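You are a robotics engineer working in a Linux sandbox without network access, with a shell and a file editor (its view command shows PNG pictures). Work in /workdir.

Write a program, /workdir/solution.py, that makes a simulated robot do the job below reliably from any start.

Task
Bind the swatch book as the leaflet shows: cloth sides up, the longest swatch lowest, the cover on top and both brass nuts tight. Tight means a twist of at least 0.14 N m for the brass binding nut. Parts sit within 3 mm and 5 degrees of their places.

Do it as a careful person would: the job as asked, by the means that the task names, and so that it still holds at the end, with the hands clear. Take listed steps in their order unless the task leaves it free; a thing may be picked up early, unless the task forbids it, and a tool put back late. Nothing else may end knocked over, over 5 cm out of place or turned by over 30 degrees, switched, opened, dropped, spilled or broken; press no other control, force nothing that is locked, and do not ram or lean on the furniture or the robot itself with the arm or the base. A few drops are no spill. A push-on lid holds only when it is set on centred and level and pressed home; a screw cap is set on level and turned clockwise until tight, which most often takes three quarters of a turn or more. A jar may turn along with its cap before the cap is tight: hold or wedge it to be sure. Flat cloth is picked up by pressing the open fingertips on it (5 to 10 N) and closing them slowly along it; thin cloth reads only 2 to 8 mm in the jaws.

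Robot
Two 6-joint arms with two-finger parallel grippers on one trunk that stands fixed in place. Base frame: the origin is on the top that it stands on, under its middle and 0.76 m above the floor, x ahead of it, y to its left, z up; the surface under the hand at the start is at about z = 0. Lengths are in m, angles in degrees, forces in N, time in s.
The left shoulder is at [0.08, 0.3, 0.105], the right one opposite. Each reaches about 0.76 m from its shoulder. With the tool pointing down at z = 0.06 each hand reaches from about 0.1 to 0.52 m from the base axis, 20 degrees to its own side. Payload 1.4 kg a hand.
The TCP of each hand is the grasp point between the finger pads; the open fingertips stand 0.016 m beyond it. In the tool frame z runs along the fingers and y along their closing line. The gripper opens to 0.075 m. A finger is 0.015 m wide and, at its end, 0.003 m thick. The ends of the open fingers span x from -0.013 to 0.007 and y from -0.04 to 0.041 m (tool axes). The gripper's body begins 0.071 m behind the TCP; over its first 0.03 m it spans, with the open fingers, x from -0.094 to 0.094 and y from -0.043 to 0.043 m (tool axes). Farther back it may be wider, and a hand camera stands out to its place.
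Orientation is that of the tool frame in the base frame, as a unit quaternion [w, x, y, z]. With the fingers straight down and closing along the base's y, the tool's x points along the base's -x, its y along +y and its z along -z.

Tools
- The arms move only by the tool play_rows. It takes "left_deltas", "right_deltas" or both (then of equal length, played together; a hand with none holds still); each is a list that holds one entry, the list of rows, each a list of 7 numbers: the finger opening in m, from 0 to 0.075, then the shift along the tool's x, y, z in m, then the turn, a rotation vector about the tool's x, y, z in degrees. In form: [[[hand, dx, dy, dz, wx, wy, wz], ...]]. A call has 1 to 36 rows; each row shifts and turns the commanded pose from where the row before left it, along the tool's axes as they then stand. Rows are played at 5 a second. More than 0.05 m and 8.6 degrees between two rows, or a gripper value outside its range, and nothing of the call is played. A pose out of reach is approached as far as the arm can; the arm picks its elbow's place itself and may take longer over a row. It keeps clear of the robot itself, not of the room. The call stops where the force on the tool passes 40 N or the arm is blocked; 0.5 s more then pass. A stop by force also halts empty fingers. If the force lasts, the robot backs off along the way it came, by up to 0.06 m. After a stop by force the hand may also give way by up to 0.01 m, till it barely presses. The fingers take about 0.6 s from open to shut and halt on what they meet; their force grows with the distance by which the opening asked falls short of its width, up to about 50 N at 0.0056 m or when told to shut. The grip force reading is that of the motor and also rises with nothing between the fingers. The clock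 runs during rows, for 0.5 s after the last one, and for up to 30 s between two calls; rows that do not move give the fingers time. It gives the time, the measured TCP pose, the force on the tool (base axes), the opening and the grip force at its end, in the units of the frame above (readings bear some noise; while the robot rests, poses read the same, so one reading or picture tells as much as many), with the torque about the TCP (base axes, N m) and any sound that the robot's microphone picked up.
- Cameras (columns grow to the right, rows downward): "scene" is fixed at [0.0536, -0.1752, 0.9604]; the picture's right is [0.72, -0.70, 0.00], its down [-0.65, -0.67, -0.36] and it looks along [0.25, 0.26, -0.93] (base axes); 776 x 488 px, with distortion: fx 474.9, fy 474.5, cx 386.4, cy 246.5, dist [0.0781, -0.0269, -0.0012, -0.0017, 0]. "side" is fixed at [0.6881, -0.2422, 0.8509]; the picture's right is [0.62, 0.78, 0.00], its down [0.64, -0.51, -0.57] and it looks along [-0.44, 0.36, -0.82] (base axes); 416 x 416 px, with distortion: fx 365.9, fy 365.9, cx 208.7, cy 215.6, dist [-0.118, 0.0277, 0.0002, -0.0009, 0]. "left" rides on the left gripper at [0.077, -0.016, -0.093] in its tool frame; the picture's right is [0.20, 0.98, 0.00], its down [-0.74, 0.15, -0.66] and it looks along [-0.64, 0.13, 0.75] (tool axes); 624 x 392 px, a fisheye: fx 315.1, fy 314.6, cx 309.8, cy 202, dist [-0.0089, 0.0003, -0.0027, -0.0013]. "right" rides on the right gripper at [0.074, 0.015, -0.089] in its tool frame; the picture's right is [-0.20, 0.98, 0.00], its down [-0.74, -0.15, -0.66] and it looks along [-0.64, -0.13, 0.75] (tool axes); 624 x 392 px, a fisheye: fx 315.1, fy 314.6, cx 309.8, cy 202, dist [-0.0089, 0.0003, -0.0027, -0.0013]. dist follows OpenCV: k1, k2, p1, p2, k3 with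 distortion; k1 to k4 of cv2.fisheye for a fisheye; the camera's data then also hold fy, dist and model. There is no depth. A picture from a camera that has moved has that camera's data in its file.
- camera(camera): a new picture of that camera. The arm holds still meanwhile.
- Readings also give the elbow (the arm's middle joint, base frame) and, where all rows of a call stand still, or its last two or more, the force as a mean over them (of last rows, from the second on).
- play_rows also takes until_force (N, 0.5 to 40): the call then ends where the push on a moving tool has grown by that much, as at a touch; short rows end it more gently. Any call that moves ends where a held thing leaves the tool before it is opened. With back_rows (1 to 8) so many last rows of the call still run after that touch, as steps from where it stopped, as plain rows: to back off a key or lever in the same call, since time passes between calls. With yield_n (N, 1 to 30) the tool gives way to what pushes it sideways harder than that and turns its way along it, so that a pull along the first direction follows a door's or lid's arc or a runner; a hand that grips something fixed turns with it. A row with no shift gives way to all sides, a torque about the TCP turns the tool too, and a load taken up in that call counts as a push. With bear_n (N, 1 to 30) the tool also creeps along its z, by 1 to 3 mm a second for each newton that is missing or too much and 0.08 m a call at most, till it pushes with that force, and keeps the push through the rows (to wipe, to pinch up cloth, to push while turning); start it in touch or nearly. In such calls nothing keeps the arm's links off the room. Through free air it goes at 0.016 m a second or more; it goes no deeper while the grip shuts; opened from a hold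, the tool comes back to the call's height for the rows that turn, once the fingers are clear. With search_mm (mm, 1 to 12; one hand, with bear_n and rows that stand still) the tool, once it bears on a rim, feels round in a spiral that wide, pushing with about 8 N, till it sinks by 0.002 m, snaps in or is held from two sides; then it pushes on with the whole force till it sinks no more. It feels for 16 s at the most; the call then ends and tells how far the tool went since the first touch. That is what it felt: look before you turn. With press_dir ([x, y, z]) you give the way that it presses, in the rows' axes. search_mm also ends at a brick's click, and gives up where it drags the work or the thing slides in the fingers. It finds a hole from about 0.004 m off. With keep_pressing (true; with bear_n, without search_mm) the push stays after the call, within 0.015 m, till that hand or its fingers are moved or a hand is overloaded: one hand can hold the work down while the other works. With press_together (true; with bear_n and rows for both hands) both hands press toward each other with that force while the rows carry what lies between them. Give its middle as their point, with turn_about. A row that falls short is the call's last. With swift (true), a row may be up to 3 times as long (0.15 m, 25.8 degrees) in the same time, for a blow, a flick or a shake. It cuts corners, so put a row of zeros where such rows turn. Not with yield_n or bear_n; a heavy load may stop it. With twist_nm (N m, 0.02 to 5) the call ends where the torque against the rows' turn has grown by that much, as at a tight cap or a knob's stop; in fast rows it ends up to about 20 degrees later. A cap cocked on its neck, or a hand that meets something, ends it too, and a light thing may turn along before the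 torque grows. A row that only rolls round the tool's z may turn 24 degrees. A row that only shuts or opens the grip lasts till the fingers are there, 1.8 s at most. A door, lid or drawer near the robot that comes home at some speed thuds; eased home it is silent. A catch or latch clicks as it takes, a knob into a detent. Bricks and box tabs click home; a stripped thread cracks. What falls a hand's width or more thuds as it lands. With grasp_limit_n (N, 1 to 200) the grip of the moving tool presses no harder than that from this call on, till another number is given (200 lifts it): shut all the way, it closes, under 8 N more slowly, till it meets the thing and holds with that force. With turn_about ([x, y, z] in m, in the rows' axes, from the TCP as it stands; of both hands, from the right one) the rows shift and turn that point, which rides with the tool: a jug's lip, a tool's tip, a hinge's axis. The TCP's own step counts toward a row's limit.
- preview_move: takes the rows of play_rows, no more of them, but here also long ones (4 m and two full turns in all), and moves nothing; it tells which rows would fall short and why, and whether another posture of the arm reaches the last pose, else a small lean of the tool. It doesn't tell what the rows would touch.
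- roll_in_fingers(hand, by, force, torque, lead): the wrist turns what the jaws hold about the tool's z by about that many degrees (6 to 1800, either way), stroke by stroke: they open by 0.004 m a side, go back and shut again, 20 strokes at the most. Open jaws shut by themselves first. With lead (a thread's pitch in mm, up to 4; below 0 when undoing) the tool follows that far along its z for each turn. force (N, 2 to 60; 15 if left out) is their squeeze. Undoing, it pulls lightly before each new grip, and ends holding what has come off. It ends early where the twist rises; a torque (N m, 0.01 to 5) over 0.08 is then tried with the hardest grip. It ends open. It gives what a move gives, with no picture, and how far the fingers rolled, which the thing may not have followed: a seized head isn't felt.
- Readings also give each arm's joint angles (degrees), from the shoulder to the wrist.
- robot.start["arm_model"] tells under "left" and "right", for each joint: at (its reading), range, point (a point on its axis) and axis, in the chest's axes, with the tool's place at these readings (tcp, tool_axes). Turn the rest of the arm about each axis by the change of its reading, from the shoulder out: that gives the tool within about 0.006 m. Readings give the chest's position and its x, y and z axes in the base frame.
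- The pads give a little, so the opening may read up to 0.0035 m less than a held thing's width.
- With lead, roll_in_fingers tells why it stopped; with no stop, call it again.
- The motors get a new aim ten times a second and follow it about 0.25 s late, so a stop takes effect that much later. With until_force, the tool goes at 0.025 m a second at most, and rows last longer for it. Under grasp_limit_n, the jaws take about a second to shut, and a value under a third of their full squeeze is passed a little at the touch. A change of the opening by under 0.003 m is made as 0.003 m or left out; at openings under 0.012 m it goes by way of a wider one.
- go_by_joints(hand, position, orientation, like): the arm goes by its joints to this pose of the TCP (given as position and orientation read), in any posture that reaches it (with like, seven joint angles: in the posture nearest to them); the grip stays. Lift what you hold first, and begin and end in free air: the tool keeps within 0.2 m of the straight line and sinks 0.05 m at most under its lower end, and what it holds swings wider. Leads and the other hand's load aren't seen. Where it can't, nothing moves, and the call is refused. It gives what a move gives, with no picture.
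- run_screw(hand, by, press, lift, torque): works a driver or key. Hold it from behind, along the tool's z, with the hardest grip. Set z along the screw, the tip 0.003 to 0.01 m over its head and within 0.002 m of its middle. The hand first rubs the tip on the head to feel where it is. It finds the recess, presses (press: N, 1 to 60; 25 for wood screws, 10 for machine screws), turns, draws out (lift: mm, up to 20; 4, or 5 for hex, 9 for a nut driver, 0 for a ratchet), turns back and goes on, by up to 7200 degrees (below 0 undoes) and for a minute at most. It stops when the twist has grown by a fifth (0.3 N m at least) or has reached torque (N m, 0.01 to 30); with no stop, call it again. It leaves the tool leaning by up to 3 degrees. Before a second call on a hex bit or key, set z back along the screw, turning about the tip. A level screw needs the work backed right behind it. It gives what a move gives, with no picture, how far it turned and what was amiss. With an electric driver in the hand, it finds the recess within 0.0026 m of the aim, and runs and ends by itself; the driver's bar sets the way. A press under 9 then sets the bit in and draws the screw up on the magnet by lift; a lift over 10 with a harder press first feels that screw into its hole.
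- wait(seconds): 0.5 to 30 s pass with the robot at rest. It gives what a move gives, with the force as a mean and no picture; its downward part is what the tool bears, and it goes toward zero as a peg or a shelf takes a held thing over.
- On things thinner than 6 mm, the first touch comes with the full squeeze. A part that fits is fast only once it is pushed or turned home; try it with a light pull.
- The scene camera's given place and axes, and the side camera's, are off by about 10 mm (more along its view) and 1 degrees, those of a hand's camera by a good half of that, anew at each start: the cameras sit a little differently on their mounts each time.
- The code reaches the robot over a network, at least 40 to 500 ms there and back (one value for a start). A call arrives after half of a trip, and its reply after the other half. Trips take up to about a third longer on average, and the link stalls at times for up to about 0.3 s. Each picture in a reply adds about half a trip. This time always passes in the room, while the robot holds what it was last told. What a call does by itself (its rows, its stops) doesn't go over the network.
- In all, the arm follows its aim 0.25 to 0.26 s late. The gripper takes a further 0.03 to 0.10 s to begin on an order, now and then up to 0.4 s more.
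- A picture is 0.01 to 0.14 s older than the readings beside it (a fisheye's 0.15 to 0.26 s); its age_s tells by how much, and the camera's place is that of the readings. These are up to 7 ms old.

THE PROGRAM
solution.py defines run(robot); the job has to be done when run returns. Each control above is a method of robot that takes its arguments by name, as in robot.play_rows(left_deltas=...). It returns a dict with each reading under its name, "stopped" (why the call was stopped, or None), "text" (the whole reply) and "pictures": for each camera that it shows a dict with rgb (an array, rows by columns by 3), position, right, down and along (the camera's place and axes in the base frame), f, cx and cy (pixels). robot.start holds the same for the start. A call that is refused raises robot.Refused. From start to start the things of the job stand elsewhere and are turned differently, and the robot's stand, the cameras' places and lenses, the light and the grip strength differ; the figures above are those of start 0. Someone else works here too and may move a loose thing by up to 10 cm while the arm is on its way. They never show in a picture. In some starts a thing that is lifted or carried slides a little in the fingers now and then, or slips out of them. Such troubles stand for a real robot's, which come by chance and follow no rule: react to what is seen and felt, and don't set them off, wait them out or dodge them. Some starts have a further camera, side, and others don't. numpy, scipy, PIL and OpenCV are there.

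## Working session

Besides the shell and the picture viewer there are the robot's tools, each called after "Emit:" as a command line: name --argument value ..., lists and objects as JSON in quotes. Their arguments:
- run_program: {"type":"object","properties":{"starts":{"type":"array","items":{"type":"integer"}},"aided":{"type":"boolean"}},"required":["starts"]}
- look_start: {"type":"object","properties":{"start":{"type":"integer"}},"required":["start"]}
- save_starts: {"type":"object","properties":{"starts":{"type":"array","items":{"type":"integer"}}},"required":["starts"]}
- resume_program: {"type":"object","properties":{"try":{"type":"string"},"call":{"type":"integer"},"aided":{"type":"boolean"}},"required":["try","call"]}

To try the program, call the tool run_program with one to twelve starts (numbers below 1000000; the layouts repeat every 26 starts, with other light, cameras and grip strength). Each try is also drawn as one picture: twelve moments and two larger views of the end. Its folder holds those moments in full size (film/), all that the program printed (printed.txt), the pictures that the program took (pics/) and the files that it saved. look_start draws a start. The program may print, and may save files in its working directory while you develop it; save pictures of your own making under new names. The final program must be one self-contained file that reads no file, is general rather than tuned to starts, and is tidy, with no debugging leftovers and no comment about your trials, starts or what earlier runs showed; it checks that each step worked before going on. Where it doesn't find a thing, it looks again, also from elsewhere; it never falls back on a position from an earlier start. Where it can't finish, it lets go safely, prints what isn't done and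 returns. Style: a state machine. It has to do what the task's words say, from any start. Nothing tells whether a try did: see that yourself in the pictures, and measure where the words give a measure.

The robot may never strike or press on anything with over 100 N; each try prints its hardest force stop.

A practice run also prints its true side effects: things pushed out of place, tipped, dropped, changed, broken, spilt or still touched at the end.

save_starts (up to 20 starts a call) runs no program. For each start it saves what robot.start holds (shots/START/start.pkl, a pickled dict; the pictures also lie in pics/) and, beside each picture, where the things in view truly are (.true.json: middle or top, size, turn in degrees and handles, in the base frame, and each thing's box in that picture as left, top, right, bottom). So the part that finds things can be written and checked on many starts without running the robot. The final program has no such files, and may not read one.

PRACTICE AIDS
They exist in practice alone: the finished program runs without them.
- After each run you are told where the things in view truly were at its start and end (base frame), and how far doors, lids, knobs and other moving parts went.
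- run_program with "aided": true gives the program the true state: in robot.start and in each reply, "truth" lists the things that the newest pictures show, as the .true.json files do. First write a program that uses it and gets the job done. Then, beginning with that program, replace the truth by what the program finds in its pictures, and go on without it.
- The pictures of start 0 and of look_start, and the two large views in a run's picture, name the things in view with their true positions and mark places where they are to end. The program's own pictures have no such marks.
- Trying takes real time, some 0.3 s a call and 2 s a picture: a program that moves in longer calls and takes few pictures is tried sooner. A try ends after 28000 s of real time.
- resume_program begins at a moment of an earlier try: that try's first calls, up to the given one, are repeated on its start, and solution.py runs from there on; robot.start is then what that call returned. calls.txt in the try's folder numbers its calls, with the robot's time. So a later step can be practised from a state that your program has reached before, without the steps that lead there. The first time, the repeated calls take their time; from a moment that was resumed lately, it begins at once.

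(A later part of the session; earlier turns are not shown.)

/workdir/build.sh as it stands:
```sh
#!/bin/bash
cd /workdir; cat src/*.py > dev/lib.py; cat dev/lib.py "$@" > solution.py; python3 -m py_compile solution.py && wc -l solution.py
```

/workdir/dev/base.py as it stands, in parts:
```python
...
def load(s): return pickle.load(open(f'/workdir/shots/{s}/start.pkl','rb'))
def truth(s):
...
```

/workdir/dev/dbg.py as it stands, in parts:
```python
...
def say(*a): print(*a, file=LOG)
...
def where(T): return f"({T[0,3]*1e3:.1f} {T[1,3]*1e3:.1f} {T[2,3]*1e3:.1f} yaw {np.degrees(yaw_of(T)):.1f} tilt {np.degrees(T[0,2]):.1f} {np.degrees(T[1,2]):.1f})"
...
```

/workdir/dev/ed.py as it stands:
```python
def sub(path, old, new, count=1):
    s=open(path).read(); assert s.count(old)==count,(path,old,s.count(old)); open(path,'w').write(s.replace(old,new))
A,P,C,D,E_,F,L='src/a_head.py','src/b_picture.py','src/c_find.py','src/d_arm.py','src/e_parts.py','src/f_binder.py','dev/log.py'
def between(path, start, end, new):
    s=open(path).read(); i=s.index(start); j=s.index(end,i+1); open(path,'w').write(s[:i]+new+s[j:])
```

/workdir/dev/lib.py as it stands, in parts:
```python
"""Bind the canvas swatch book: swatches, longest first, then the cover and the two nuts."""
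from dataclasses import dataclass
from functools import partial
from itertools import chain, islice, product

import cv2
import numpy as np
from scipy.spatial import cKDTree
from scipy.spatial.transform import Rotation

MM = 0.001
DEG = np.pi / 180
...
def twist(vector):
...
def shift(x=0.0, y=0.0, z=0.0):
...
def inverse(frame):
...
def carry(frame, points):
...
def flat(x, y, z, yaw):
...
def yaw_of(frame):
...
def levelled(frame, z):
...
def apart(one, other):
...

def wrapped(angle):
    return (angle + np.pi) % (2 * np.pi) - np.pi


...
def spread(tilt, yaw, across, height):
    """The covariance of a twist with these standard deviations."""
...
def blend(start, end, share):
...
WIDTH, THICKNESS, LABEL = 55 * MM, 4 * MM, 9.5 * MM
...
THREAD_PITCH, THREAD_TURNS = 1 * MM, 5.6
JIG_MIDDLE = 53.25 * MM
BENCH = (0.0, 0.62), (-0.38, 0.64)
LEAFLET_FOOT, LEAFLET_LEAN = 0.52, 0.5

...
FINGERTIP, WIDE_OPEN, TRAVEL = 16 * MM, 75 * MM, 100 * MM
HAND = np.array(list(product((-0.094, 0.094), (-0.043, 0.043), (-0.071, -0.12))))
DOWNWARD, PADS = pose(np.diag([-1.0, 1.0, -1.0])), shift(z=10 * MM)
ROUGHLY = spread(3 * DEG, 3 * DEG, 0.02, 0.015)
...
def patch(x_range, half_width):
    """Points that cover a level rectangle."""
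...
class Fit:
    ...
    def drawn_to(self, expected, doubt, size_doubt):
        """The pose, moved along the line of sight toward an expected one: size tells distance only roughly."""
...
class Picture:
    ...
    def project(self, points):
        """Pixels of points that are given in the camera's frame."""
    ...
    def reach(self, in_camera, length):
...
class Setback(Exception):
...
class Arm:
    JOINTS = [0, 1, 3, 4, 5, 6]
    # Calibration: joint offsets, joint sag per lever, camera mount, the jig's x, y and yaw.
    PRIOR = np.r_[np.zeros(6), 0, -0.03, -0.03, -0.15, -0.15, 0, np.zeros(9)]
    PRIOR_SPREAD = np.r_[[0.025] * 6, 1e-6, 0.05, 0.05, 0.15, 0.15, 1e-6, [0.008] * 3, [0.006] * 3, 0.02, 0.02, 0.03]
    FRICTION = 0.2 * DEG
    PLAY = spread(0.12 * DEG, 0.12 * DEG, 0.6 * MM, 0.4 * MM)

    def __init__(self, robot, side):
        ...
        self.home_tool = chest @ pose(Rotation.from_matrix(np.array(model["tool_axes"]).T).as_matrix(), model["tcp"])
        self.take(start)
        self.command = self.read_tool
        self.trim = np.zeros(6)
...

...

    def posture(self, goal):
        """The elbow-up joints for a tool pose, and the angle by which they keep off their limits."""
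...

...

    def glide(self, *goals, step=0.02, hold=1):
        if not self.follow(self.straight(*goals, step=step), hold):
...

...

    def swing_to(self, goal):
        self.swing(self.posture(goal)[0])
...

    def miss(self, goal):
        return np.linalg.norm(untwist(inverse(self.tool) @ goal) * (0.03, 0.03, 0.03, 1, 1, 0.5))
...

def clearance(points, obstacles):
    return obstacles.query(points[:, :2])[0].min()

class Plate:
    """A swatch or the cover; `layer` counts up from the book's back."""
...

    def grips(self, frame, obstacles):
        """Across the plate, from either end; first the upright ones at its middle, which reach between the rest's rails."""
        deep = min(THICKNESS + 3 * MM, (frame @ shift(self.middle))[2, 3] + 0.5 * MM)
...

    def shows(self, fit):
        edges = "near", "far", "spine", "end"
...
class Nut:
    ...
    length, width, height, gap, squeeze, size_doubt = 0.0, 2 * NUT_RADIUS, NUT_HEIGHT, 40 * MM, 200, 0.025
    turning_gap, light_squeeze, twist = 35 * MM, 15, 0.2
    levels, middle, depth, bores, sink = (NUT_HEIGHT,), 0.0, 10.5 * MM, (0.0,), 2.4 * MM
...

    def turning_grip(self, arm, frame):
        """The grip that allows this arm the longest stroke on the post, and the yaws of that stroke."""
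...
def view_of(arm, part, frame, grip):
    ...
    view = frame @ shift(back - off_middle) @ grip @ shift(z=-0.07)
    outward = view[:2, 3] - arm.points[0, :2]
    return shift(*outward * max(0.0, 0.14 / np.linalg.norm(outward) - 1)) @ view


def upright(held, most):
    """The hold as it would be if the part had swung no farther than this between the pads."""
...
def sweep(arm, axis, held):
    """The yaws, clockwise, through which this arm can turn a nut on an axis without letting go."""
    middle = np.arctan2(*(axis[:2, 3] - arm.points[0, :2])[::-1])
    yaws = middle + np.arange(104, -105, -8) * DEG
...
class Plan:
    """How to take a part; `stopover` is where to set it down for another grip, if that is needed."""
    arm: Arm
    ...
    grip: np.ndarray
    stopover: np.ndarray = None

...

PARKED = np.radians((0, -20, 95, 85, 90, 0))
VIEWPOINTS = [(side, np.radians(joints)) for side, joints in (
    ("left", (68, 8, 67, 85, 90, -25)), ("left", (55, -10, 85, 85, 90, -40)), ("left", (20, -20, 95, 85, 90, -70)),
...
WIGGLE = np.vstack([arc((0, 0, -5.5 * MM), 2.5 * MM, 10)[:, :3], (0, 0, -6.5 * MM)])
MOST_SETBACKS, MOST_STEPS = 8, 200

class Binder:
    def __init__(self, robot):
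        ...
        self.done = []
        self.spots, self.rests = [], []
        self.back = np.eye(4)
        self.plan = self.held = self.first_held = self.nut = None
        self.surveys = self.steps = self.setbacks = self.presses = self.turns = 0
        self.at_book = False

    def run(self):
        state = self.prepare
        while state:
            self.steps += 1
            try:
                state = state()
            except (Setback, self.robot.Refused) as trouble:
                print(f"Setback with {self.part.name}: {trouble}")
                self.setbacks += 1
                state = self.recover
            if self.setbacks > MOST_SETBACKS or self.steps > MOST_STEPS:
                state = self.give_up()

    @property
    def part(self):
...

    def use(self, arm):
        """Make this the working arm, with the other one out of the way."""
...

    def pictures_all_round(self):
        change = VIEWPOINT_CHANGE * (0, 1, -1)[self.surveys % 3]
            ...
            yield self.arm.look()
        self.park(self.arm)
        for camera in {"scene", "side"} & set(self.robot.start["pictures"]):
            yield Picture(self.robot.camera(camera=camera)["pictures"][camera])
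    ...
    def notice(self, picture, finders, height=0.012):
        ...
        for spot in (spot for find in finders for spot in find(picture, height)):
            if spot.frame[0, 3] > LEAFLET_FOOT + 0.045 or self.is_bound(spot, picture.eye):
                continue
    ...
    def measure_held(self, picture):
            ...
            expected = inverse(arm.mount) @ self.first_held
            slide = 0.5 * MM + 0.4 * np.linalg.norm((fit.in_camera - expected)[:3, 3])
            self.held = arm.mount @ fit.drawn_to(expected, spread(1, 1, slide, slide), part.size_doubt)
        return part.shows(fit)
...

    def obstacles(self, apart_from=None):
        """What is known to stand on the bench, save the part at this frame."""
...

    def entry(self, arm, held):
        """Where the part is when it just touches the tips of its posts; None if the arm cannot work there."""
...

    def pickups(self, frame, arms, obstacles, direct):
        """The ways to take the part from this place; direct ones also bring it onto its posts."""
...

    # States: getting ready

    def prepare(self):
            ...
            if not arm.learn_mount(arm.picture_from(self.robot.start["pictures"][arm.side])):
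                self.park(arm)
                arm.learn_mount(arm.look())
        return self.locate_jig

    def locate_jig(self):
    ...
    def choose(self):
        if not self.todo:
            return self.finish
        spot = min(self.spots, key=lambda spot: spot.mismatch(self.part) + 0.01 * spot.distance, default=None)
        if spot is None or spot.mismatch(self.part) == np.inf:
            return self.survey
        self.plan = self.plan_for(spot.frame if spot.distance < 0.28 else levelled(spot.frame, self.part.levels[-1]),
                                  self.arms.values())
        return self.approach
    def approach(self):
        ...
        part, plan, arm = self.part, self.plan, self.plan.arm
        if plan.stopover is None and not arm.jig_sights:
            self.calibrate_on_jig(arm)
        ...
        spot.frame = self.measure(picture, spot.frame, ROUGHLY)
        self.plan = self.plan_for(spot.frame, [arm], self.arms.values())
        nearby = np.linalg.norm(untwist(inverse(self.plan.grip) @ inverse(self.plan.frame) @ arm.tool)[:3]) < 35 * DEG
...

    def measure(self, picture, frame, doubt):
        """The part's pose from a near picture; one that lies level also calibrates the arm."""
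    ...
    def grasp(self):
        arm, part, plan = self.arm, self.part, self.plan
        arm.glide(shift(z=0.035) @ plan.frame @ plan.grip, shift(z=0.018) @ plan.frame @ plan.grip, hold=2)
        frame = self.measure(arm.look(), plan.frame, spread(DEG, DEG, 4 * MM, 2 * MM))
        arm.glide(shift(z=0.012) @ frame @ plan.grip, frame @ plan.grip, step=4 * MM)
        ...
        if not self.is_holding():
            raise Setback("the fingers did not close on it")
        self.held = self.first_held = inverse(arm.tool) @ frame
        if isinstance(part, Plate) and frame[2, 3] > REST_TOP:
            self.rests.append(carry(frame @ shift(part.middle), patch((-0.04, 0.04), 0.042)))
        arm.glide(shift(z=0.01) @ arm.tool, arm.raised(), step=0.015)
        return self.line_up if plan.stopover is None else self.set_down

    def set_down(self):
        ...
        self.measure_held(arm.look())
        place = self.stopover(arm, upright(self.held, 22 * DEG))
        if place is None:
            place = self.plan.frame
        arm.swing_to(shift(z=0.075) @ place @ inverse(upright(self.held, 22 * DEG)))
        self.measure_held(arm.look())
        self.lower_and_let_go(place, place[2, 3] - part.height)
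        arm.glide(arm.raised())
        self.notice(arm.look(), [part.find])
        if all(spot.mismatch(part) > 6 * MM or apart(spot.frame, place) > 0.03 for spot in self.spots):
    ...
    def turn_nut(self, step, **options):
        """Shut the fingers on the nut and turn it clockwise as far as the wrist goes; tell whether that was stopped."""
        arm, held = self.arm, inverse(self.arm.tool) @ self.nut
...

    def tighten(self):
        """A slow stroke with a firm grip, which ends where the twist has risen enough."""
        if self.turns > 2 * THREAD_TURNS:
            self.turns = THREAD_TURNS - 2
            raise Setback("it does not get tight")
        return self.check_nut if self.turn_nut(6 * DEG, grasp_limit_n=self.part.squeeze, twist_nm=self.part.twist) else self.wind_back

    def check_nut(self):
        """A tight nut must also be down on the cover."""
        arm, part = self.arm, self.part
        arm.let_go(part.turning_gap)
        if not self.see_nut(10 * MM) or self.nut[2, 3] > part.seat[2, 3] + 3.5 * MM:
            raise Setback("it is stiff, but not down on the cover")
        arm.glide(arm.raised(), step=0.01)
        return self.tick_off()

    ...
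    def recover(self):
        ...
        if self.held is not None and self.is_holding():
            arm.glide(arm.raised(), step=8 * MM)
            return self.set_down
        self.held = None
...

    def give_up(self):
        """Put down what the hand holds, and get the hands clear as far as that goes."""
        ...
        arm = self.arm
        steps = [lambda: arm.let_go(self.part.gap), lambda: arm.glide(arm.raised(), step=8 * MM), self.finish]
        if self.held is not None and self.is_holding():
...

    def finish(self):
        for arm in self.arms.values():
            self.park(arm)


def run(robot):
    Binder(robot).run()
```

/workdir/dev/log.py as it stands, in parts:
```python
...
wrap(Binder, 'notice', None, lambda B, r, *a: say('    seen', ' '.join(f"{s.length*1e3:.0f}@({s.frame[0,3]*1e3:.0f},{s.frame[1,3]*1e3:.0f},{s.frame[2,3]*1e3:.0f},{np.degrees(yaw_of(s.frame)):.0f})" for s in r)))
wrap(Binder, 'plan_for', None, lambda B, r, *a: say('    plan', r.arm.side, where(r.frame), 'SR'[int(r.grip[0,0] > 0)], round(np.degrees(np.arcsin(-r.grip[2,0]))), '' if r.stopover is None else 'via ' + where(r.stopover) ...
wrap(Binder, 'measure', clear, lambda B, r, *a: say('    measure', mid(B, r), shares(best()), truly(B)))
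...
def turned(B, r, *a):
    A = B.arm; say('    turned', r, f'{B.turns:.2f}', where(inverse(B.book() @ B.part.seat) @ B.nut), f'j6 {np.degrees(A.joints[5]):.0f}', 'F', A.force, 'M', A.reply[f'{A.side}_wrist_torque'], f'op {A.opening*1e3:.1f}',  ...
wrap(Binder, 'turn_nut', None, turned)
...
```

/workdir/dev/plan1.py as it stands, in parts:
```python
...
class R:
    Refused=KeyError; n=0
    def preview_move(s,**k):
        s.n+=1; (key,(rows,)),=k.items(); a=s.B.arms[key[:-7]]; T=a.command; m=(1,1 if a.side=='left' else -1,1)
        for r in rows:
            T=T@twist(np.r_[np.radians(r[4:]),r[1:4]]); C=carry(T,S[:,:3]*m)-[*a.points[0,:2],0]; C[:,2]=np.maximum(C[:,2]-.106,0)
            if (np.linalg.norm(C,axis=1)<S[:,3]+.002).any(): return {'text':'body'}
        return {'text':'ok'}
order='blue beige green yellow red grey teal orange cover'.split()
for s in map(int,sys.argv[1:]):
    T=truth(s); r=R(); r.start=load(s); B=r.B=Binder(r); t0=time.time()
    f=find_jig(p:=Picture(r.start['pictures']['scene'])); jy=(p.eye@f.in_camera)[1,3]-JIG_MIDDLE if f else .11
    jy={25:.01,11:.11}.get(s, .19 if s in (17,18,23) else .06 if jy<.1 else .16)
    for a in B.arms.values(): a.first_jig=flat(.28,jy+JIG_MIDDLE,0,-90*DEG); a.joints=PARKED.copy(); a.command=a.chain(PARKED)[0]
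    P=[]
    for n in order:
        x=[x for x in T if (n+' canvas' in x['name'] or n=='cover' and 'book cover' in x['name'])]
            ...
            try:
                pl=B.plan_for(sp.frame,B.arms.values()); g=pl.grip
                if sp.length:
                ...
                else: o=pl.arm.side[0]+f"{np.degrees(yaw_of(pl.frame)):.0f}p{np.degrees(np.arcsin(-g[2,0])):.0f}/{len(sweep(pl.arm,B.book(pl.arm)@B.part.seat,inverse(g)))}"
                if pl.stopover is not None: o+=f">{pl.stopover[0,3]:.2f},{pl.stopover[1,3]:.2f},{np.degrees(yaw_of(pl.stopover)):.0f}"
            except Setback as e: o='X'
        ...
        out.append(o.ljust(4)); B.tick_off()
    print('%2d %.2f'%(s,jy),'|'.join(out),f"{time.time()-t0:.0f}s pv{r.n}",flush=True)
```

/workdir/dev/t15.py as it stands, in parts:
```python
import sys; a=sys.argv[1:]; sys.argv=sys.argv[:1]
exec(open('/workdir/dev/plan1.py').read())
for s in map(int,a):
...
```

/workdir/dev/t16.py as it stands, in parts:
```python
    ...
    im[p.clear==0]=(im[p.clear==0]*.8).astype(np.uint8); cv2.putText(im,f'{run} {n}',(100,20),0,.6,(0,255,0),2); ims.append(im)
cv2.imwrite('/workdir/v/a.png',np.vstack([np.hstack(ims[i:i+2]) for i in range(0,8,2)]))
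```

```bash
cd /workdir && cp -r src /tmp/src_015 && python3 - <<'E'
exec(open('/workdir/dev/ed.py').read())
sub(A,'''from dataclasses import dataclass
from functools import partial
from itertools import chain, islice, product
''','''from dataclasses import dataclass, replace
from functools import partial
from itertools import chain, product
from operator import itemgetter
''')
sub(A,'from scipy.spatial import cKDTree\n','')
sub(A,'''def wrapped(angle):''','''def angle_between(one, other):
    return np.arccos(np.clip((np.sum(one[:3, :3] * other[:3, :3]) - 1) / 2, -1, 1))


def unit(vector):
    return vector / np.linalg.norm(vector)


def wrapped(angle):''')
sub(A,'LEAFLET_FOOT, LEAFLET_LEAN = 0.52, 0.5','LEAFLET_FOOT, LEAFLET_LEAN, LEAFLET_SIDE = 0.53, 0.5, 0.3')
sub(A,'''DOWNWARD, PADS''','''WRIST, WRIST_BULGE = np.array([(0, 0, -0.165), (0, 0, -0.24)]), np.array([[0.125], [0.09]])
DOWNWARD, PADS''')

sub(D,'''    FRICTION = 0.2 * DEG
''','''    FRICTION = 0.2 * DEG
    FOLDED = np.radians((0, -20, 95, 85, 90, 0))
''')
sub(D,'''        self.take(start)
''','''        self.parked = self.FOLDED + (60 * DEG * np.sign(self.points[0, 1] * self.axes[0, 2]), 0, 0, 0, 0, 0)
        self.take(start)
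''')
between(D,'    def posture(self, goal):','    # Calibration\n\n','''    def outward(self, frame):
        """The level way from the arm's base to a frame."""
        return (frame[:3, 3] - self.points[0]) * (1, 1, 0)

    def rough_posture(self, goal):
        bearing = np.arctan2(*self.outward(goal @ shift(-0.044, 0, -0.185))[1::-1])
        roll = wrapped(yaw_of(goal) - bearing - np.pi)
        return np.r_[bearing * np.sign(self.axes[0, 2]), np.radians([25, 80, 70, 90]), roll * np.sign(self.axes[5, 2])]

    def posture(self, goal):
        """The elbow-up joints for a tool pose, and the angle by which they keep off their limits."""
        joints, miss = self.solve(goal, self.rough_posture(goal))
        room = np.minimum(joints - self.limits[:, 0], self.limits[:, 1] - joints) - (0, 0, 12 * DEG, 0, 0, 0)
        return joints, room.min() if miss < 0.5 * MM else -np.inf

    def reaches(self, *goals):
        return (all(abs(self.rough_posture(goal)[5]) < self.limits[5, 1] + 15 * DEG for goal in goals)
                and all(self.posture(goal)[1] > 2 * DEG for goal in goals))

''')
between(D,'    def glide(self','    def swing_to(','''    def curve(self, first, final, pace=1):
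        """The path of joints round the arm's base, with the tool's height changing evenly."""
        start, goal = self.true_chain(first)[0], self.true_chain(final)[0]
        steps = max(np.abs(final - first).max() / (6.5 * DEG), np.linalg.norm((goal - start)[:3, 3]) / 0.028) + 1
        path = []
        for share in np.linspace(0, 1, int(steps / pace) + 2)[1:]:
            share -= 0.3 * np.sin(2 * np.pi * share) / (2 * np.pi)
            joints = first + share * (final - first)
            frame = self.true_chain(joints)[0]
            frame[0, 3] = min(frame[0, 3], max(start[0, 3], goal[0, 3], LEAFLET_FOOT - 0.08))
            frame[2, 3] = max(frame[2, 3], start[2, 3] + share * (goal[2, 3] - start[2, 3]))
            path.append(self.solve(frame, joints)[0])
        return path

    def route(self, *postures, pace=1):
        """The path of joints through free air to these postures; a low hand rises first, a parked one turns in."""
        path = [self.joints]
        if self.tool[2, 3] < TRAVEL - 0.015:
            path += self.straight(self.raised(), step=0.02 * pace)
        for posture in (self.FOLDED,) * self.is_parked + postures:
            path += self.curve(path[-1], posture, pace)
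        return path[1:]

    def sketch(self, *postures):
        """The route to these postures as a few long rows, for a preview."""
        poses = [self.chain(joints + self.trim)[0] for joints in self.route(*postures, pace=5)]
        return [self.row(start, end) for start, end in zip([self.command] + poses, poses)]

    def travel(self, path, hold):
        if not self.follow(path, hold):
            raise Setback(f"the {self.side} arm was stopped: {self.reply['stopped'] or 'it fell short'}")

    def glide(self, *goals, step=0.02, hold=1):
        self.travel(self.straight(*goals, step=step), hold)

    def swing(self, *postures):
        self.travel(self.route(*postures), 2)
        self.retrim(postures[-1])

''')
sub(D,'''    def miss(self, goal):''','''    def rise(self, step=8 * MM):
        """Lift the hand to its travelling height; aslant, toward open ground, if the robot itself is in the way."""
        try:
            self.glide(self.raised(), step=step)
        except Setback:
            if "would meet" not in self.reply["text"]:
                raise
            self.glide(shift(*0.03 * unit((0.25, 0, 0) - self.outward(self.tool))) @ self.raised(), step=step)

    @property
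    def is_parked(self):
        return bool(np.abs(self.joints - self.parked).max() < 5 * DEG)

    def park(self):
        if not self.is_parked:
            self.swing(self.FOLDED, self.parked)

    def miss(self, goal):''')

between(E_,'def clearance(','class Plate:','''class Room:
    """A map of how far each place on the bench is from the nearest of some points."""
    CELL = 3 * MM

    def __init__(self, points):
        self.map = np.ones([int((high - low) / self.CELL) for low, high in BENCH], np.uint8)
        self.map[self.cells(points)] = 0
        self.map = cv2.distanceTransform(self.map, cv2.DIST_L2, 5) * self.CELL

    def cells(self, points):
        return tuple(np.clip((points[..., axis] - low) / self.CELL, 0, self.map.shape[axis] - 1).astype(int)
                     for axis, (low, _) in enumerate(BENCH))

    def around(self, points):
        return self.map[self.cells(points)].min(-1)


''')
between(E_,'    def grips(self, frame, obstacles):\n        """Across','    def shows(','''    def grips(self, frame, room):
        """Across the plate, from either end, with their costs: the best reach between the rest's rails."""
        deep = min(THICKNESS + 3 * MM, (frame @ shift(self.middle))[2, 3] + 0.5 * MM)
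        for offset, pitch, yaw in product((0, -0.03, 0.03, -0.05, 0.05), (0, -8, 8, -15, 15, -21, 21), (0, np.pi)):
            if abs(offset) < self.length / 2 - 0.012:
                grip = pinch(self.middle + offset, THICKNESS if abs(offset) == 0.03 else deep, yaw, pitch * DEG)
                yield frame, grip, abs(pitch) + 18 * bool(offset) - 20 * abs(offset)

''')
between(E_,'    def grips(self, frame, obstacles):\n        """From all','    def turning_grip(','''    def grips(self, frame, room):
        """From all sides, with their costs: the best keep the fingers off other things."""
        fingers = np.array(list(product((-8 * MM, 4 * MM, 16 * MM), (-25 * MM, 25 * MM), [0])))
        for yaw in np.arange(0, 360, 15) * DEG:
            turned = flat(*frame[:3, 3], yaw)
            cramped = max(0.0, 15 * MM - room.around(carry(turned, fingers)))
            for pitch in (0, -10, 10, -20, 20, -30, 30):
                yield turned, pinch(0, self.depth, 0, pitch * DEG), abs(pitch) + 4 * cramped / MM + 3 * abs(np.cos(yaw))

''')
sub(E_,'''    outward = view[:2, 3] - arm.points[0, :2]
''','''    outward = arm.outward(view)
''')
sub(E_,"np.arctan2(*(axis[:2, 3] - arm.points[0, :2])[::-1])","np.arctan2(*arm.outward(axis)[1::-1])")
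between(E_,'    """How to take a part;','    stopover: np.ndarray = None','''    """How to take a part: directly to its posts, or else to a stopover on the bench, for another grip."""
    arm: Arm
    frame: np.ndarray
    grip: np.ndarray
''')
sub(E_,'    stopover: np.ndarray = None','''    direct: bool = True

    @property
    def tool(self):
        return self.frame @ self.grip

    def is_like(self, other):
        return (self.arm is other.arm and apart(self.frame, other.frame) < 0.045
                and angle_between(self.tool, other.tool) < 35 * DEG)''')

sub(F,'PARKED = np.radians((0, -20, 95, 85, 90, 0))\n','')
sub(F,'MOST_SETBACKS, MOST_STEPS = 8, 200','MOST_SETBACKS, MOST_STEPS = 8, 150')
sub(F,'self.spots, self.rests = [], []','self.spots, self.rests, self.failed = [], [], []')
sub(F,'self.surveys = self.steps = self.setbacks = self.presses = self.turns = 0','self.surveys = self.steps = self.setbacks = self.presses = self.turns = self.twists = 0')
sub(F,'''                self.setbacks += 1
''','''                self.setbacks += 1
                self.failed += [self.plan] if self.plan else []
''')
between(F,'    def use(self, arm):','    def pictures_all_round','''    def other(self, arm):
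        return next(other for other in self.arms.values() if other is not arm)

    def use(self, arm):
        """Make this the working arm, with the other one out of the way."""
        self.other(arm).park()
        self.arm = arm

''')
sub(F,'        self.park(self.arm)\n','        self.arm.park()\n')
sub(F,'''                self.park(arm)
                arm.learn_mount''','''                arm.swing(arm.FOLDED)
                arm.learn_mount''')
sub(F,'            self.park(arm)\n\n\ndef run','            arm.park()\n\n\ndef run')
sub(F,'if spot.frame[0, 3] > LEAFLET_FOOT + 0.045','if spot.frame[0, 3] > LEAFLET_FOOT + 0.035')
sub(F,'''            slide = 0.5 * MM + 0.4 * np.linalg.norm((fit.in_camera - expected)[:3, 3])
            self.held = arm.mount @ fit.drawn_to(expected, spread(1, 1, slide, slide), part.size_doubt)''',
'''            slide = np.linalg.norm((fit.in_camera - expected)[:3, 3])
            mostly_down = spread(1, 1, 0.5 * MM + 0.1 * slide, 0.5 * MM + slide)
            self.held = arm.mount @ fit.drawn_to(expected, mostly_down, part.size_doubt)''')
between(F,'    def obstacles(self','    def entry(','''    def room(self, apart_from=None):
        """The room between what is known to stand on the bench, save the part at this frame."""
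        points = [carry(self.arm.jig @ shift(JIG_MIDDLE), patch((-0.125, 0.125), 0.043)), *self.rests,
                  patch((-0.06, 0.06), 0.06), patch((LEAFLET_FOOT + 0.01, LEAFLET_FOOT + 0.02), 0.6)]
        points += [arm.points[0] + patch((-0.06, 0.04), 0.1) for arm in self.arms.values()]
        points += [spot.footprint() for spot in self.spots
                   if apart_from is None or apart(spot.frame, apart_from) > 10 * MM]
        return Room(np.vstack(points))

    def is_clear(self, arm, *goals):
        """Whether the robot itself, with the other arm parked, lets the hand go to these poses and a little nearer."""
        nearer, other = shift(*-5 * MM * unit(arm.outward(goals[-1]))), self.other(arm)
        away = [] if other.is_parked else other.sketch(other.FOLDED, other.parked)
        there = arm.sketch(*(arm.posture(nearer @ goal)[0] for goal in goals))
        rows = {f"{other.side}_deltas": [away + [[other.jaws] + [0] * 6] * len(there)],
                f"{arm.side}_deltas": [[[arm.jaws] + [0] * 6] * len(away) + there]}
        return "would meet" not in self.robot.preview_move(**rows)["text"]

''')
between(F,'    def pickups(self','    # States: getting ready','''    def plans(self, frame, room, kept=None):
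        """All ways to take the part from this place, the best first. A cost of 1 is a degree of lean."""
        plans = []
        for (turned, grip, cost), arm in product(self.part.grips(frame, room), self.arms.values()):
            plan = Plan(arm, turned, grip)
            cost += 2.5 * overreach(arm, plan.tool) / MM + 0.25 * stretch(arm, plan.tool) / MM
            cost += 3 * (arm is not self.arm) + 30 * (kept is not None and not plan.is_like(kept))
            cost += 55 * max(0, sum(map(plan.is_like, self.failed)) - 1)
            plans += [(cost + 0.25 * stretch(arm, arm.jig @ self.part.seat @ grip) / MM, plan),
                      (cost + 50, replace(plan, direct=False))]
        return [plan for _, plan in sorted(plans, key=itemgetter(0))]

    def works(self, plan):
        arm, tool = plan.arm, plan.tool
        stations = view_of(arm, self.part, plan.frame, plan.grip), shift(z=0.035) @ tool, tool, shift(z=0.075) @ tool
        return (arm.reaches(*stations) and not (plan.direct and self.entry(arm, inverse(plan.grip)) is None)
                and self.is_clear(arm, *stations))

    def free_places(self, room):
        """Where the part could lie on the bench, first with much room, near the jig and in line with it."""
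        part, jig, places = self.part, self.arm.jig, []
        middles = np.array(list(product(np.arange(0.12, 0.47, 0.015), np.arange(-0.1, 0.4, 0.02), [0])))
        for yaw in np.arange(-165, 181, 15) * DEG:
            turned = flat(0, 0, part.height, yaw_of(jig) + yaw) @ shift(-part.middle)
            rooms = np.minimum(room.around(middles[:, None] + carry(turned, part.footprint)), 35 * MM)
            costs = 0.05 * np.linalg.norm(middles - jig[:3, 3], axis=1) + 0.005 * abs(yaw) - rooms
            places += [(costs[index], shift(*middles[index]) @ turned) for index in np.flatnonzero(rooms > 10 * MM)]
        return [place for _, place in sorted(places, key=itemgetter(0))]

    def stopovers(self, arm, held, handy):
        """The free places where this arm can set the part down; from handy ones the next grip can bind it."""
        room = self.room()
        for place in self.free_places(room):
            stations = shift(z=0.08) @ place @ inverse(held), place @ inverse(held)
            if not overreach(arm, stations[1]) and arm.reaches(*stations):
                onward = [plan for plan in self.plans(place, room) if plan.direct][:20]
                if (not handy or any(map(self.works, onward))) and self.is_clear(arm, *stations):
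                    yield place

    def plan_for(self, frame, kept=None):
        """The best plan that works; at a pinch, one that only gets the part to another place."""
        detours = []
        for plan in self.plans(frame, self.room(frame), kept):
            if (plan.direct or not any(map(plan.is_like, detours))) and self.works(plan):
                if plan.direct or next(self.stopovers(plan.arm, inverse(plan.grip), True), None) is not None:
                    return plan
                detours.append(plan)
        if not detours:
            self.forget(frame)
            raise Setback("no arm can take it from where it lies")
        return detours[0]

''')
sub(E_,'''def upright(held, most):''','''def overreach(arm, tool):
    """How far hand and wrist stand out past the leaflet, which leans back, and what stands upright to its right."""
    x, y, z = np.vstack([carry(tool, HAND), carry(tool, WRIST) + WRIST_BULGE * unit(arm.outward(tool))]).T
    lean = LEAFLET_LEAN * (y > arm.jig[1, 3] - LEAFLET_SIDE)
    return max(0.0, (x - lean * z).max() - LEAFLET_FOOT)


def stretch(arm, tool):
    """How far a pose lies beyond the arm's easy reach."""
    return max(0.0, np.linalg.norm(arm.outward(tool)) - 0.45)


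def upright(held, most):''')
sub(F,'''        self.plan = self.plan_for(spot.frame if spot.distance < 0.28 else levelled(spot.frame, self.part.levels[-1]),
                                  self.arms.values())''','''        self.plan = self.plan_for(spot.frame if spot.distance < 0.28 else levelled(spot.frame, self.part.levels[-1]))''')
sub(F,'if plan.stopover is None and not arm.jig_sights:','if plan.direct and not arm.jig_sights:')
between(F,'        self.plan = self.plan_for(spot.frame, [arm]','    def measure(self','''        self.plan = self.plan_for(spot.frame, plan)
        return self.grasp if self.plan.is_like(plan) and (arm.jig_sights or not self.plan.direct) else self.approach

''')
sub(F,'''        arm.glide(shift(z=0.035) @ plan.frame @ plan.grip, shift(z=0.018) @ plan.frame @ plan.grip, hold=2)
''','''        above, close = (arm.posture(shift(z=height) @ plan.tool)[0] for height in (0.035, 0.018))
        arm.travel(arm.curve(arm.joints, above) + [close], 2)
''')
sub(F,'return self.line_up if plan.stopover is None else self.set_down','return self.line_up if plan.direct else self.set_down')
sub(F,'''        place = self.stopover(arm, upright(self.held, 22 * DEG))
        if place is None:
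            place = self.plan.frame
        arm.swing_to(shift(z=0.075) @ place @ inverse(upright(self.held, 22 * DEG)))
''','''        held = upright(self.held, 22 * DEG)
        place = next(chain(self.stopovers(arm, held, True), self.stopovers(arm, held, False), [self.plan.frame]))
        arm.swing_to(shift(z=0.075) @ place @ inverse(held))
''')
sub(F,'''        arm.glide(arm.raised())
        self.notice''','''        arm.rise(0.02)
        self.notice''')
sub(F,'''        self.steps = self.setbacks = self.presses = self.turns = 0
        self.at_book = False''','''        self.steps = self.setbacks = self.presses = self.turns = self.twists = 0
        self.at_book, self.plan, self.failed = False, None, []''')
between(F,'    def tighten(self):','    def check_nut','''    def tighten(self):
        """Slow strokes with a firm grip, until two in a row have ended because the twist rose enough."""
        arm, part = self.arm, self.part
        if self.turns > 2.5 * THREAD_TURNS:
            self.turns = THREAD_TURNS - 2
            raise Setback("it does not get tight")
        twist_nm = part.ample_twist if self.turns < 1.6 * THREAD_TURNS else part.least_twist
        self.turn_nut(6 * DEG, grasp_limit_n=part.squeeze, twist_nm=twist_nm)
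        self.twists = self.twists + 1 if "torque" in (arm.reply["stopped"] or "") else 0
        return self.check_nut if self.twists >= 2 else self.wind_back

''')
sub(E_,'turning_gap, light_squeeze, twist = 35 * MM, 15, 0.2','turning_gap, light_squeeze, ample_twist, least_twist = 35 * MM, 15, 0.22, 0.16')
sub(F,'''as far as the wrist goes; tell whether that was stopped."""''','''as far as the wrist goes."""''')
sub(F,'''            raise Setback("the fingers did not close on it")
        return arm.stopped
''','''            raise Setback("the fingers did not close on it")
''')
sub(F,'        arm.glide(arm.raised(), step=0.01)\n','        arm.rise()\n')
sub(F,'arm.glide(arm.raised(), step=8 * MM)\n','arm.rise()\n',2)
sub(F,'lambda: arm.glide(arm.raised(), step=8 * MM), self.finish','arm.rise, self.finish')
sub(L,"'' if r.stopover is None else 'via ' + where(r.stopover)","'' if r.direct else 'via stopover', f'over {overreach(r.arm, r.tool)*1e3:.0f}'")
sub(L,"say('    turned', r,","say('    turned', A.stopped,")
E
grep -n "raised()\|PARKED\|obstacles\|stopover" src/*.py | cut -c1-150; grep -h "torque grew" runs/015_start2/log.txt | head -2; python3 - <<'E'
import pickle
f=open('/workdir/runs/015_start2/replies.pkl','rb')
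while True:
    try: n,name,k,r=pickle.load(f)
    except EOFError: break
    if r.get('stopped'): print(n,k,repr(r['stopped']))
E
```

```text
src/d_arm.py:253:            path += self.straight(self.raised(), step=0.02 * pace)
src/d_arm.py:283:            self.glide(self.raised(), step=step)
src/d_arm.py:287:            self.glide(shift(*0.03 * unit((0.25, 0, 0) - self.outward(self.tool))) @ self.raised(), step=step)
src/e_parts.py:137:    """How to take a part: directly to its posts, or else to a stopover on the bench, for another grip."""
src/f_binder.py:231:    def stopovers(self, arm, held, handy):
src/f_binder.py:246:                if plan.direct or next(self.stopovers(plan.arm, inverse(plan.grip), True), None) is not None:
src/f_binder.py:361:        arm.glide(shift(z=0.01) @ arm.tool, arm.raised(), step=0.015)
src/f_binder.py:370:        place = next(chain(self.stopovers(arm, held, True), self.stopovers(arm, held, False), [self.plan.frame]))
    ! 274 play_rows {'grasp_limit_n': 200, 'twist_nm': 0.2} stopped in row 18 (left hand): the torque grew by the amount asked; the commanded pose is now the measured one
    ! 325 play_rows {'grasp_limit_n': 200, 'twist_nm': 0.2} stopped in row 19 (left hand): the torque grew by the amount asked; the commanded pose is now the measured one
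274 {'grasp_limit_n': 200, 'twist_nm': 0.2} 'stopped in row 18 (left hand): the torque grew by the amount asked; the commanded pose is now the measured one'
325 {'grasp_limit_n': 200, 'twist_nm': 0.2} 'stopped in row 19 (left hand): the torque grew by the amount asked; the commanded pose is now the measured one'
```

```bash
cd /workdir && python3 - <<'E'
exec(open('/workdir/dev/ed.py').read())
between(F,'    def run(self):','    @property\n    def part(','''    def run(self):
        state = self.prepare
        while self.todo and self.setbacks <= MOST_SETBACKS and self.steps <= MOST_STEPS:
            self.steps += 1
            try:
                state = state()
            except (Setback, self.robot.Refused) as trouble:
                print(f"Setback with {self.part.name}: {trouble}")
                self.setbacks += 1
                self.failed += [self.plan] if self.plan else []
                state = self.recover
        self.finish()

''')
sub(F,'''        if not self.todo:
            return self.finish
''','')
between(F,'    def give_up(self):','def run(robot)','''    def finish(self):
        """Put down what the hand still holds, get both hands clear, and tell how far the job is."""
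        arm, steps = self.arm, []
        if self.todo:
            steps += [arm.rise, self.set_down] if self.held is not None and self.is_holding() else []
            steps += [partial(arm.let_go, self.part.gap), arm.rise]
        for step in steps + [arm.park, self.other(arm).park]:
            try:
                step()
            except (Setback, self.robot.Refused) as trouble:
                print(f"While clearing the hands: {trouble}")
        print("Not done: " + ", ".join(part.name for part in self.todo) if self.todo else "The book is bound.")


''')
s=open('dev/plan1.py').read()
i=s.index('    def preview_move'); j=s.index("order='blue")
s=s[:i]+'''    def preview_move(s,**k):
        s.n+=1; assert len(k['left_deltas'][0])==len(k['right_deltas'][0])<=36
        for key,(rows,) in k.items():
            s.most=max(getattr(s,'most',0),len(rows)); s.turn=max(getattr(s,'turn',0),sum(np.linalg.norm(r[4:]) for r in rows))
            a=s.B.arms[key[:-7]]; T=a.command; m=(1,1 if a.side=='left' else -1,1)
            for r in rows:
                T0=T; T1=T@twist(np.r_[np.radians(r[4:]),r[1:4]])
                for sh in (.5,1):
                    T=blend(T0,T1,sh); C=carry(T,S[:,:3]*m)-[*a.points[0,:2],0]; C[:,2]=np.maximum(C[:,2]-.106,0)
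                    if (np.linalg.norm(C,axis=1)<S[:,3]+.002).any(): return {'text':'would meet'}
                    H=carry(T,HAND)
                    if np.hypot(H[:,0],H[:,1]).min()<.03 or np.hypot(H[:,0]-.06,H[:,1]+a.points[0,1]).min()<.08: return {'text':'would meet'}
        return {'text':'ok'}
'''+s[j:]
s=s.replace("a.joints=PARKED.copy(); a.command=a.chain(PARKED)[0]","a.joints=a.parked.copy(); a.command=a.chain(a.parked)[0]")
s=s.replace("pl=B.plan_for(sp.frame,B.arms.values()); g=pl.grip","pl=B.plan_for(sp.frame); g=pl.grip; B.arm=pl.arm")
s=s.replace('''if pl.stopover is not None: o+=f">{pl.stopover[0,3]:.2f},{pl.stopover[1,3]:.2f},{np.degrees(yaw_of(pl.stopover)):.0f}"''',
'''if overreach(pl.arm,pl.tool)>0: o+=f"!{overreach(pl.arm,pl.tool)*1e3:.0f}"
                if not pl.direct:
                    so=next(B.stopovers(pl.arm,inverse(g),True),None)
                    o+='>NONE' if so is None else f">{(so@shift(B.part.middle))[0,3]:.2f},{(so@shift(B.part.middle))[1,3]:.2f},{np.degrees(yaw_of(so)):.0f}"''')
s=s.replace('pv{r.n}"','pv{r.n} {r.most} {r.turn:.0f}"')
open('dev/plan1.py','w').write(s)
E
./build.sh >/dev/null; (python3 dev/plan1.py $(seq 0 2 25) > /tmp/p0.txt 2>&1 & python3 dev/plan1.py $(seq 1 2 25) > /tmp/p1.txt 2>&1; wait); sort -n /tmp/p0.txt /tmp/p1.txt
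```

```text
 0 0.06 rR8 |lR0>0.12,0.10,150|lS0 |rR8 |lS-8|rR8 |rR8 |lS0 |lS8 |l-15p-0/27|l-135p-0/27 4s pv15 10 196
 1 0.16 lS15|lR0 |lS0 |lS8 |lS0 |lS21|lS8 |lS0 |lS0 |l-90p-0/27|l-45p-0/27 2s pv12 10 153
 2 0.16 lS15|lR0 |lS0 |lS8 |lS0 |rS0>0.14,0.10,-30|lS8 |lS0 |lS0 |l75p-10/27|l90p-0/27 2s pv15 10 167
 3 0.16 lS15|lR0 |lR0 |lS8 |lR0 |rS0>0.14,0.10,-30|lS8 |lR0 |lS0 |l90p-0/27|l90p-0/27 2s pv15 10 163
 4 0.06 rR8 |lR-8@-50>0.15,0.12,-105|lS0 |lS8 |lS0 |rR8 |rR8 |lS0 |lS0 |l90p-0/27|r90p20/25 4s pv39 11 176
 5 0.06 rR8 |lR0@-50>0.12,0.10,-30|lS0 |rR8 |lS0 |rR8 |rR8 |lS0 |lS0 |l-90p-0/27|l90p-0/27 4s pv28 11 270
 6 0.06 rR8 |lS0 |lS0 |rR8 |lS0 |rR21!24|rR8 |lS0 |lS8 |l-90p-0/27|l90p-0/27 2s pv11 10 152
 7 0.16 lS15|lR0 |lR0 |lS8 |lR0 |lS21|lS8 |lR0 |lS0 |l-105p-0/27|l-90p-0/27 2s pv13 10 179
 8 0.06 rR8 |lR0>0.17,0.16,-105|lS0 |rR8 |lS0 |rR8!6|rR8 |lS0 |lS0 |l-15p20/27|l-90p-0/27 2s pv16 10 170
 9 0.06 rR8 |lR-8>0.12,0.12,-15|lS0 |rR8 |lS0 |rR8 |rR8 |lS0 |lS0 |l0p20/27!8|l90p-0/27 8s pv21 10 255
10 0.16 lS8 |lR0 |lS0 |rR0>0.15,0.08,-90|lS0 |lS15|lS8 |lS0 |lS0 |l90p-0/27|l15p-0/27 2s pv18 10 166
11 0.11 rR15|lS0 |lS0 |lS8 |lS0 |rS0>0.14,0.10,-30|lS15|lS0 |lS0 |l-45p10/27|l90p-0/27 2s pv15 10 163
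12 0.06 rR8 |lS0@50>0.14,-0.10,-150|lS0 |rR8 |lS0 |rR8 |rR8 |lS0 |lS15|l90p-0/27|l-90p-0/27 3s pv29 11 211
13 0.06 rR8 |lS0 |lS0 |rR8 |lS0 |rS0>0.15,-0.02,-180|rR8 |lS0 |lS8 |l-90p10/27|l-90p-0/27 3s pv15 10 240
14 0.16 lS15|lS0 |lS0 |lS15|lS0 |lS15|lS8 |lS0 |lS0 |l30p-0/27|l-90p-0/27 2s pv12 10 153
15 0.16 rR21|lR0 |lS0 |lS8 |lR0 |rS0@-30>0.14,0.12,30|lS15|lS0 |lS0 |l-120p-0/27|l90p-0/27 2s pv15 10 181
16 0.16 lS15|lR0 |lS0 |lS8 |lS0 |rR0>0.15,0.10,-90|lS8 |lS0 |lS0 |l90p-0/27|l90p-0/27 2s pv15 10 159
17 0.19 lS15|lR0 |lS0 |lS8 |lR0 |lS21|lS8 |lS0 |lS0 |l-90p-0/27|l-90p-0/27 2s pv11 10 169
18 0.19 lS15|lR0 |lS0 |lS0 |lS0 |rR0>0.15,0.10,-90|lS8 |lS0 |lS0 |l-90p-0/27|r0p30/11>0.18,0.16,0 7s pv20 10 166
19 0.16 lS15|lS0 |lS0 |lS8 |lS0 |lS21|lS8 |lS0 |lS0 |l90p-0/27|l-75p-0/27 2s pv11 10 160
20 0.06 rR8 |lS0 |lS0 |rR8 |lS0 |rS0>0.14,0.10,-30|rR8 |lS0 |lS8 |l-135p-0/27|r60p20/25!2 2s pv15 10 196
21 0.06 rR8 |lS-15>0.12,0.12,-15|lS0 |rR8 |lS0 |rR8!4|rR8 |lS0 |lS8 |l60p-0/27|l-90p-0/27 3s pv26 11 167
22 0.06 rR8 |lS0 |lS0 |rR8 |lS0 |rS0>0.14,0.10,-30|rR8 |lS0 |lR-15|l-90p-0/27|l90p-0/27 2s pv15 10 160
23 0.19 lS8 |lR0 |lS0 |lS8 |lS0 |lS15|lS8 |lS0 |lS0 |l90p-0/27|l-90p-0/27 2s pv11 10 161
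24 0.16 lS15|lR0@-50>0.15,0.12,-105|lS0 |lS8 |lS0 |lS21|lS8 |lS0 |lS0 |l-75p20/27|l-90p-0/27 3s pv34 11 169
25 0.01 rR0 |lS0 |lS0 |rR0 |lS0 |rR0 |rR0 |lS0 |rR8 |l90p-0/27|l-45p-0/27 2s pv11 10 152
```

```bash
cd /workdir/dev && cat > t21.py <<'E'
import sys; sys.path.insert(0,'/workdir/dev')
from lib import *
from base import load, truth
class R: pass
ims=[]
for s in (6,13,20,22):
    r=R(); r.start=load(s); B=Binder(r); a=B.arms['right']
    x=[x for x in truth(s) if 'grey canvas' in x['name']][0]; print(s,x['centre'],x['yaw'])
    P=Plate(5); fr=flat(*x['centre'][:2],.017,x['yaw']*DEG)@shift(-P.middle)
    p=Picture(r.start['pictures']['scene']); im=cv2.resize(p.data['rgb'][...,::-1],None,fx=2,fy=2)
    for pitch in (0,8,21):
        T=fr@pinch(P.middle,.007,0,pitch*DEG); W=carry(T,WRIST)+WRIST_BULGE*unit(a.outward(T)); print('  ',pitch,W.round(3).tolist())
    for y in np.arange(-.35,-.09,.05):
        for z in (0,.1,.2,.3):
            u=(p.project(carry(inverse(p.eye),[(.55,y,z)]))[0]*2).astype(int); cv2.circle(im,tuple(map(int,u)),4,(0,255,0) if z else (0,0,255),-1)
            if not z: cv2.putText(im,f'{y:.2f}',tuple(map(int,u+(-20,20))),0,.45,(0,255,255),1)
    u=(p.project(carry(inverse(p.eye),[(.55,-.2,.1)]))[0]*2).astype(int); im=cv2.copyMakeBorder(im,400,400,400,400,0)
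    ims.append(im[u[1]+130:u[1]+670,u[0]+60:u[0]+740])
cv2.imwrite('/workdir/v/a.png',np.vstack([np.hstack(ims[:2]),np.hstack(ims[2:])]))
E
python3 t21.py
```

```text
6 [0.451, -0.237, 0.015] -109.0
   0 [[0.574, -0.217, 0.191], [0.54, -0.223, 0.266]]
   8 [[0.566, -0.242, 0.189], [0.528, -0.257, 0.264]]
   21 [[0.554, -0.28, 0.179], [0.51, -0.311, 0.249]]
13 [0.475, -0.185, 0.015] -85.0
   0 [[0.595, -0.152, 0.191], [0.562, -0.161, 0.266]]
   8 [[0.598, -0.177, 0.189], [0.565, -0.197, 0.264]]
   21 [[0.602, -0.218, 0.179], [0.57, -0.254, 0.249]]
20 [0.451, -0.201, 0.015] -94.0
   0 [[0.572, -0.17, 0.191], [0.538, -0.179, 0.266]]
   8 [[0.571, -0.196, 0.189], [0.536, -0.215, 0.264]]
   21 [[0.568, -0.237, 0.179], [0.532, -0.272, 0.249]]
22 [0.455, -0.199, 0.015] -83.0
   0 [[0.576, -0.168, 0.191], [0.542, -0.177, 0.266]]
   8 [[0.579, -0.194, 0.189], [0.547, -0.213, 0.264]]
   21 [[0.584, -0.234, 0.179], [0.554, -0.269, 0.249]]
```

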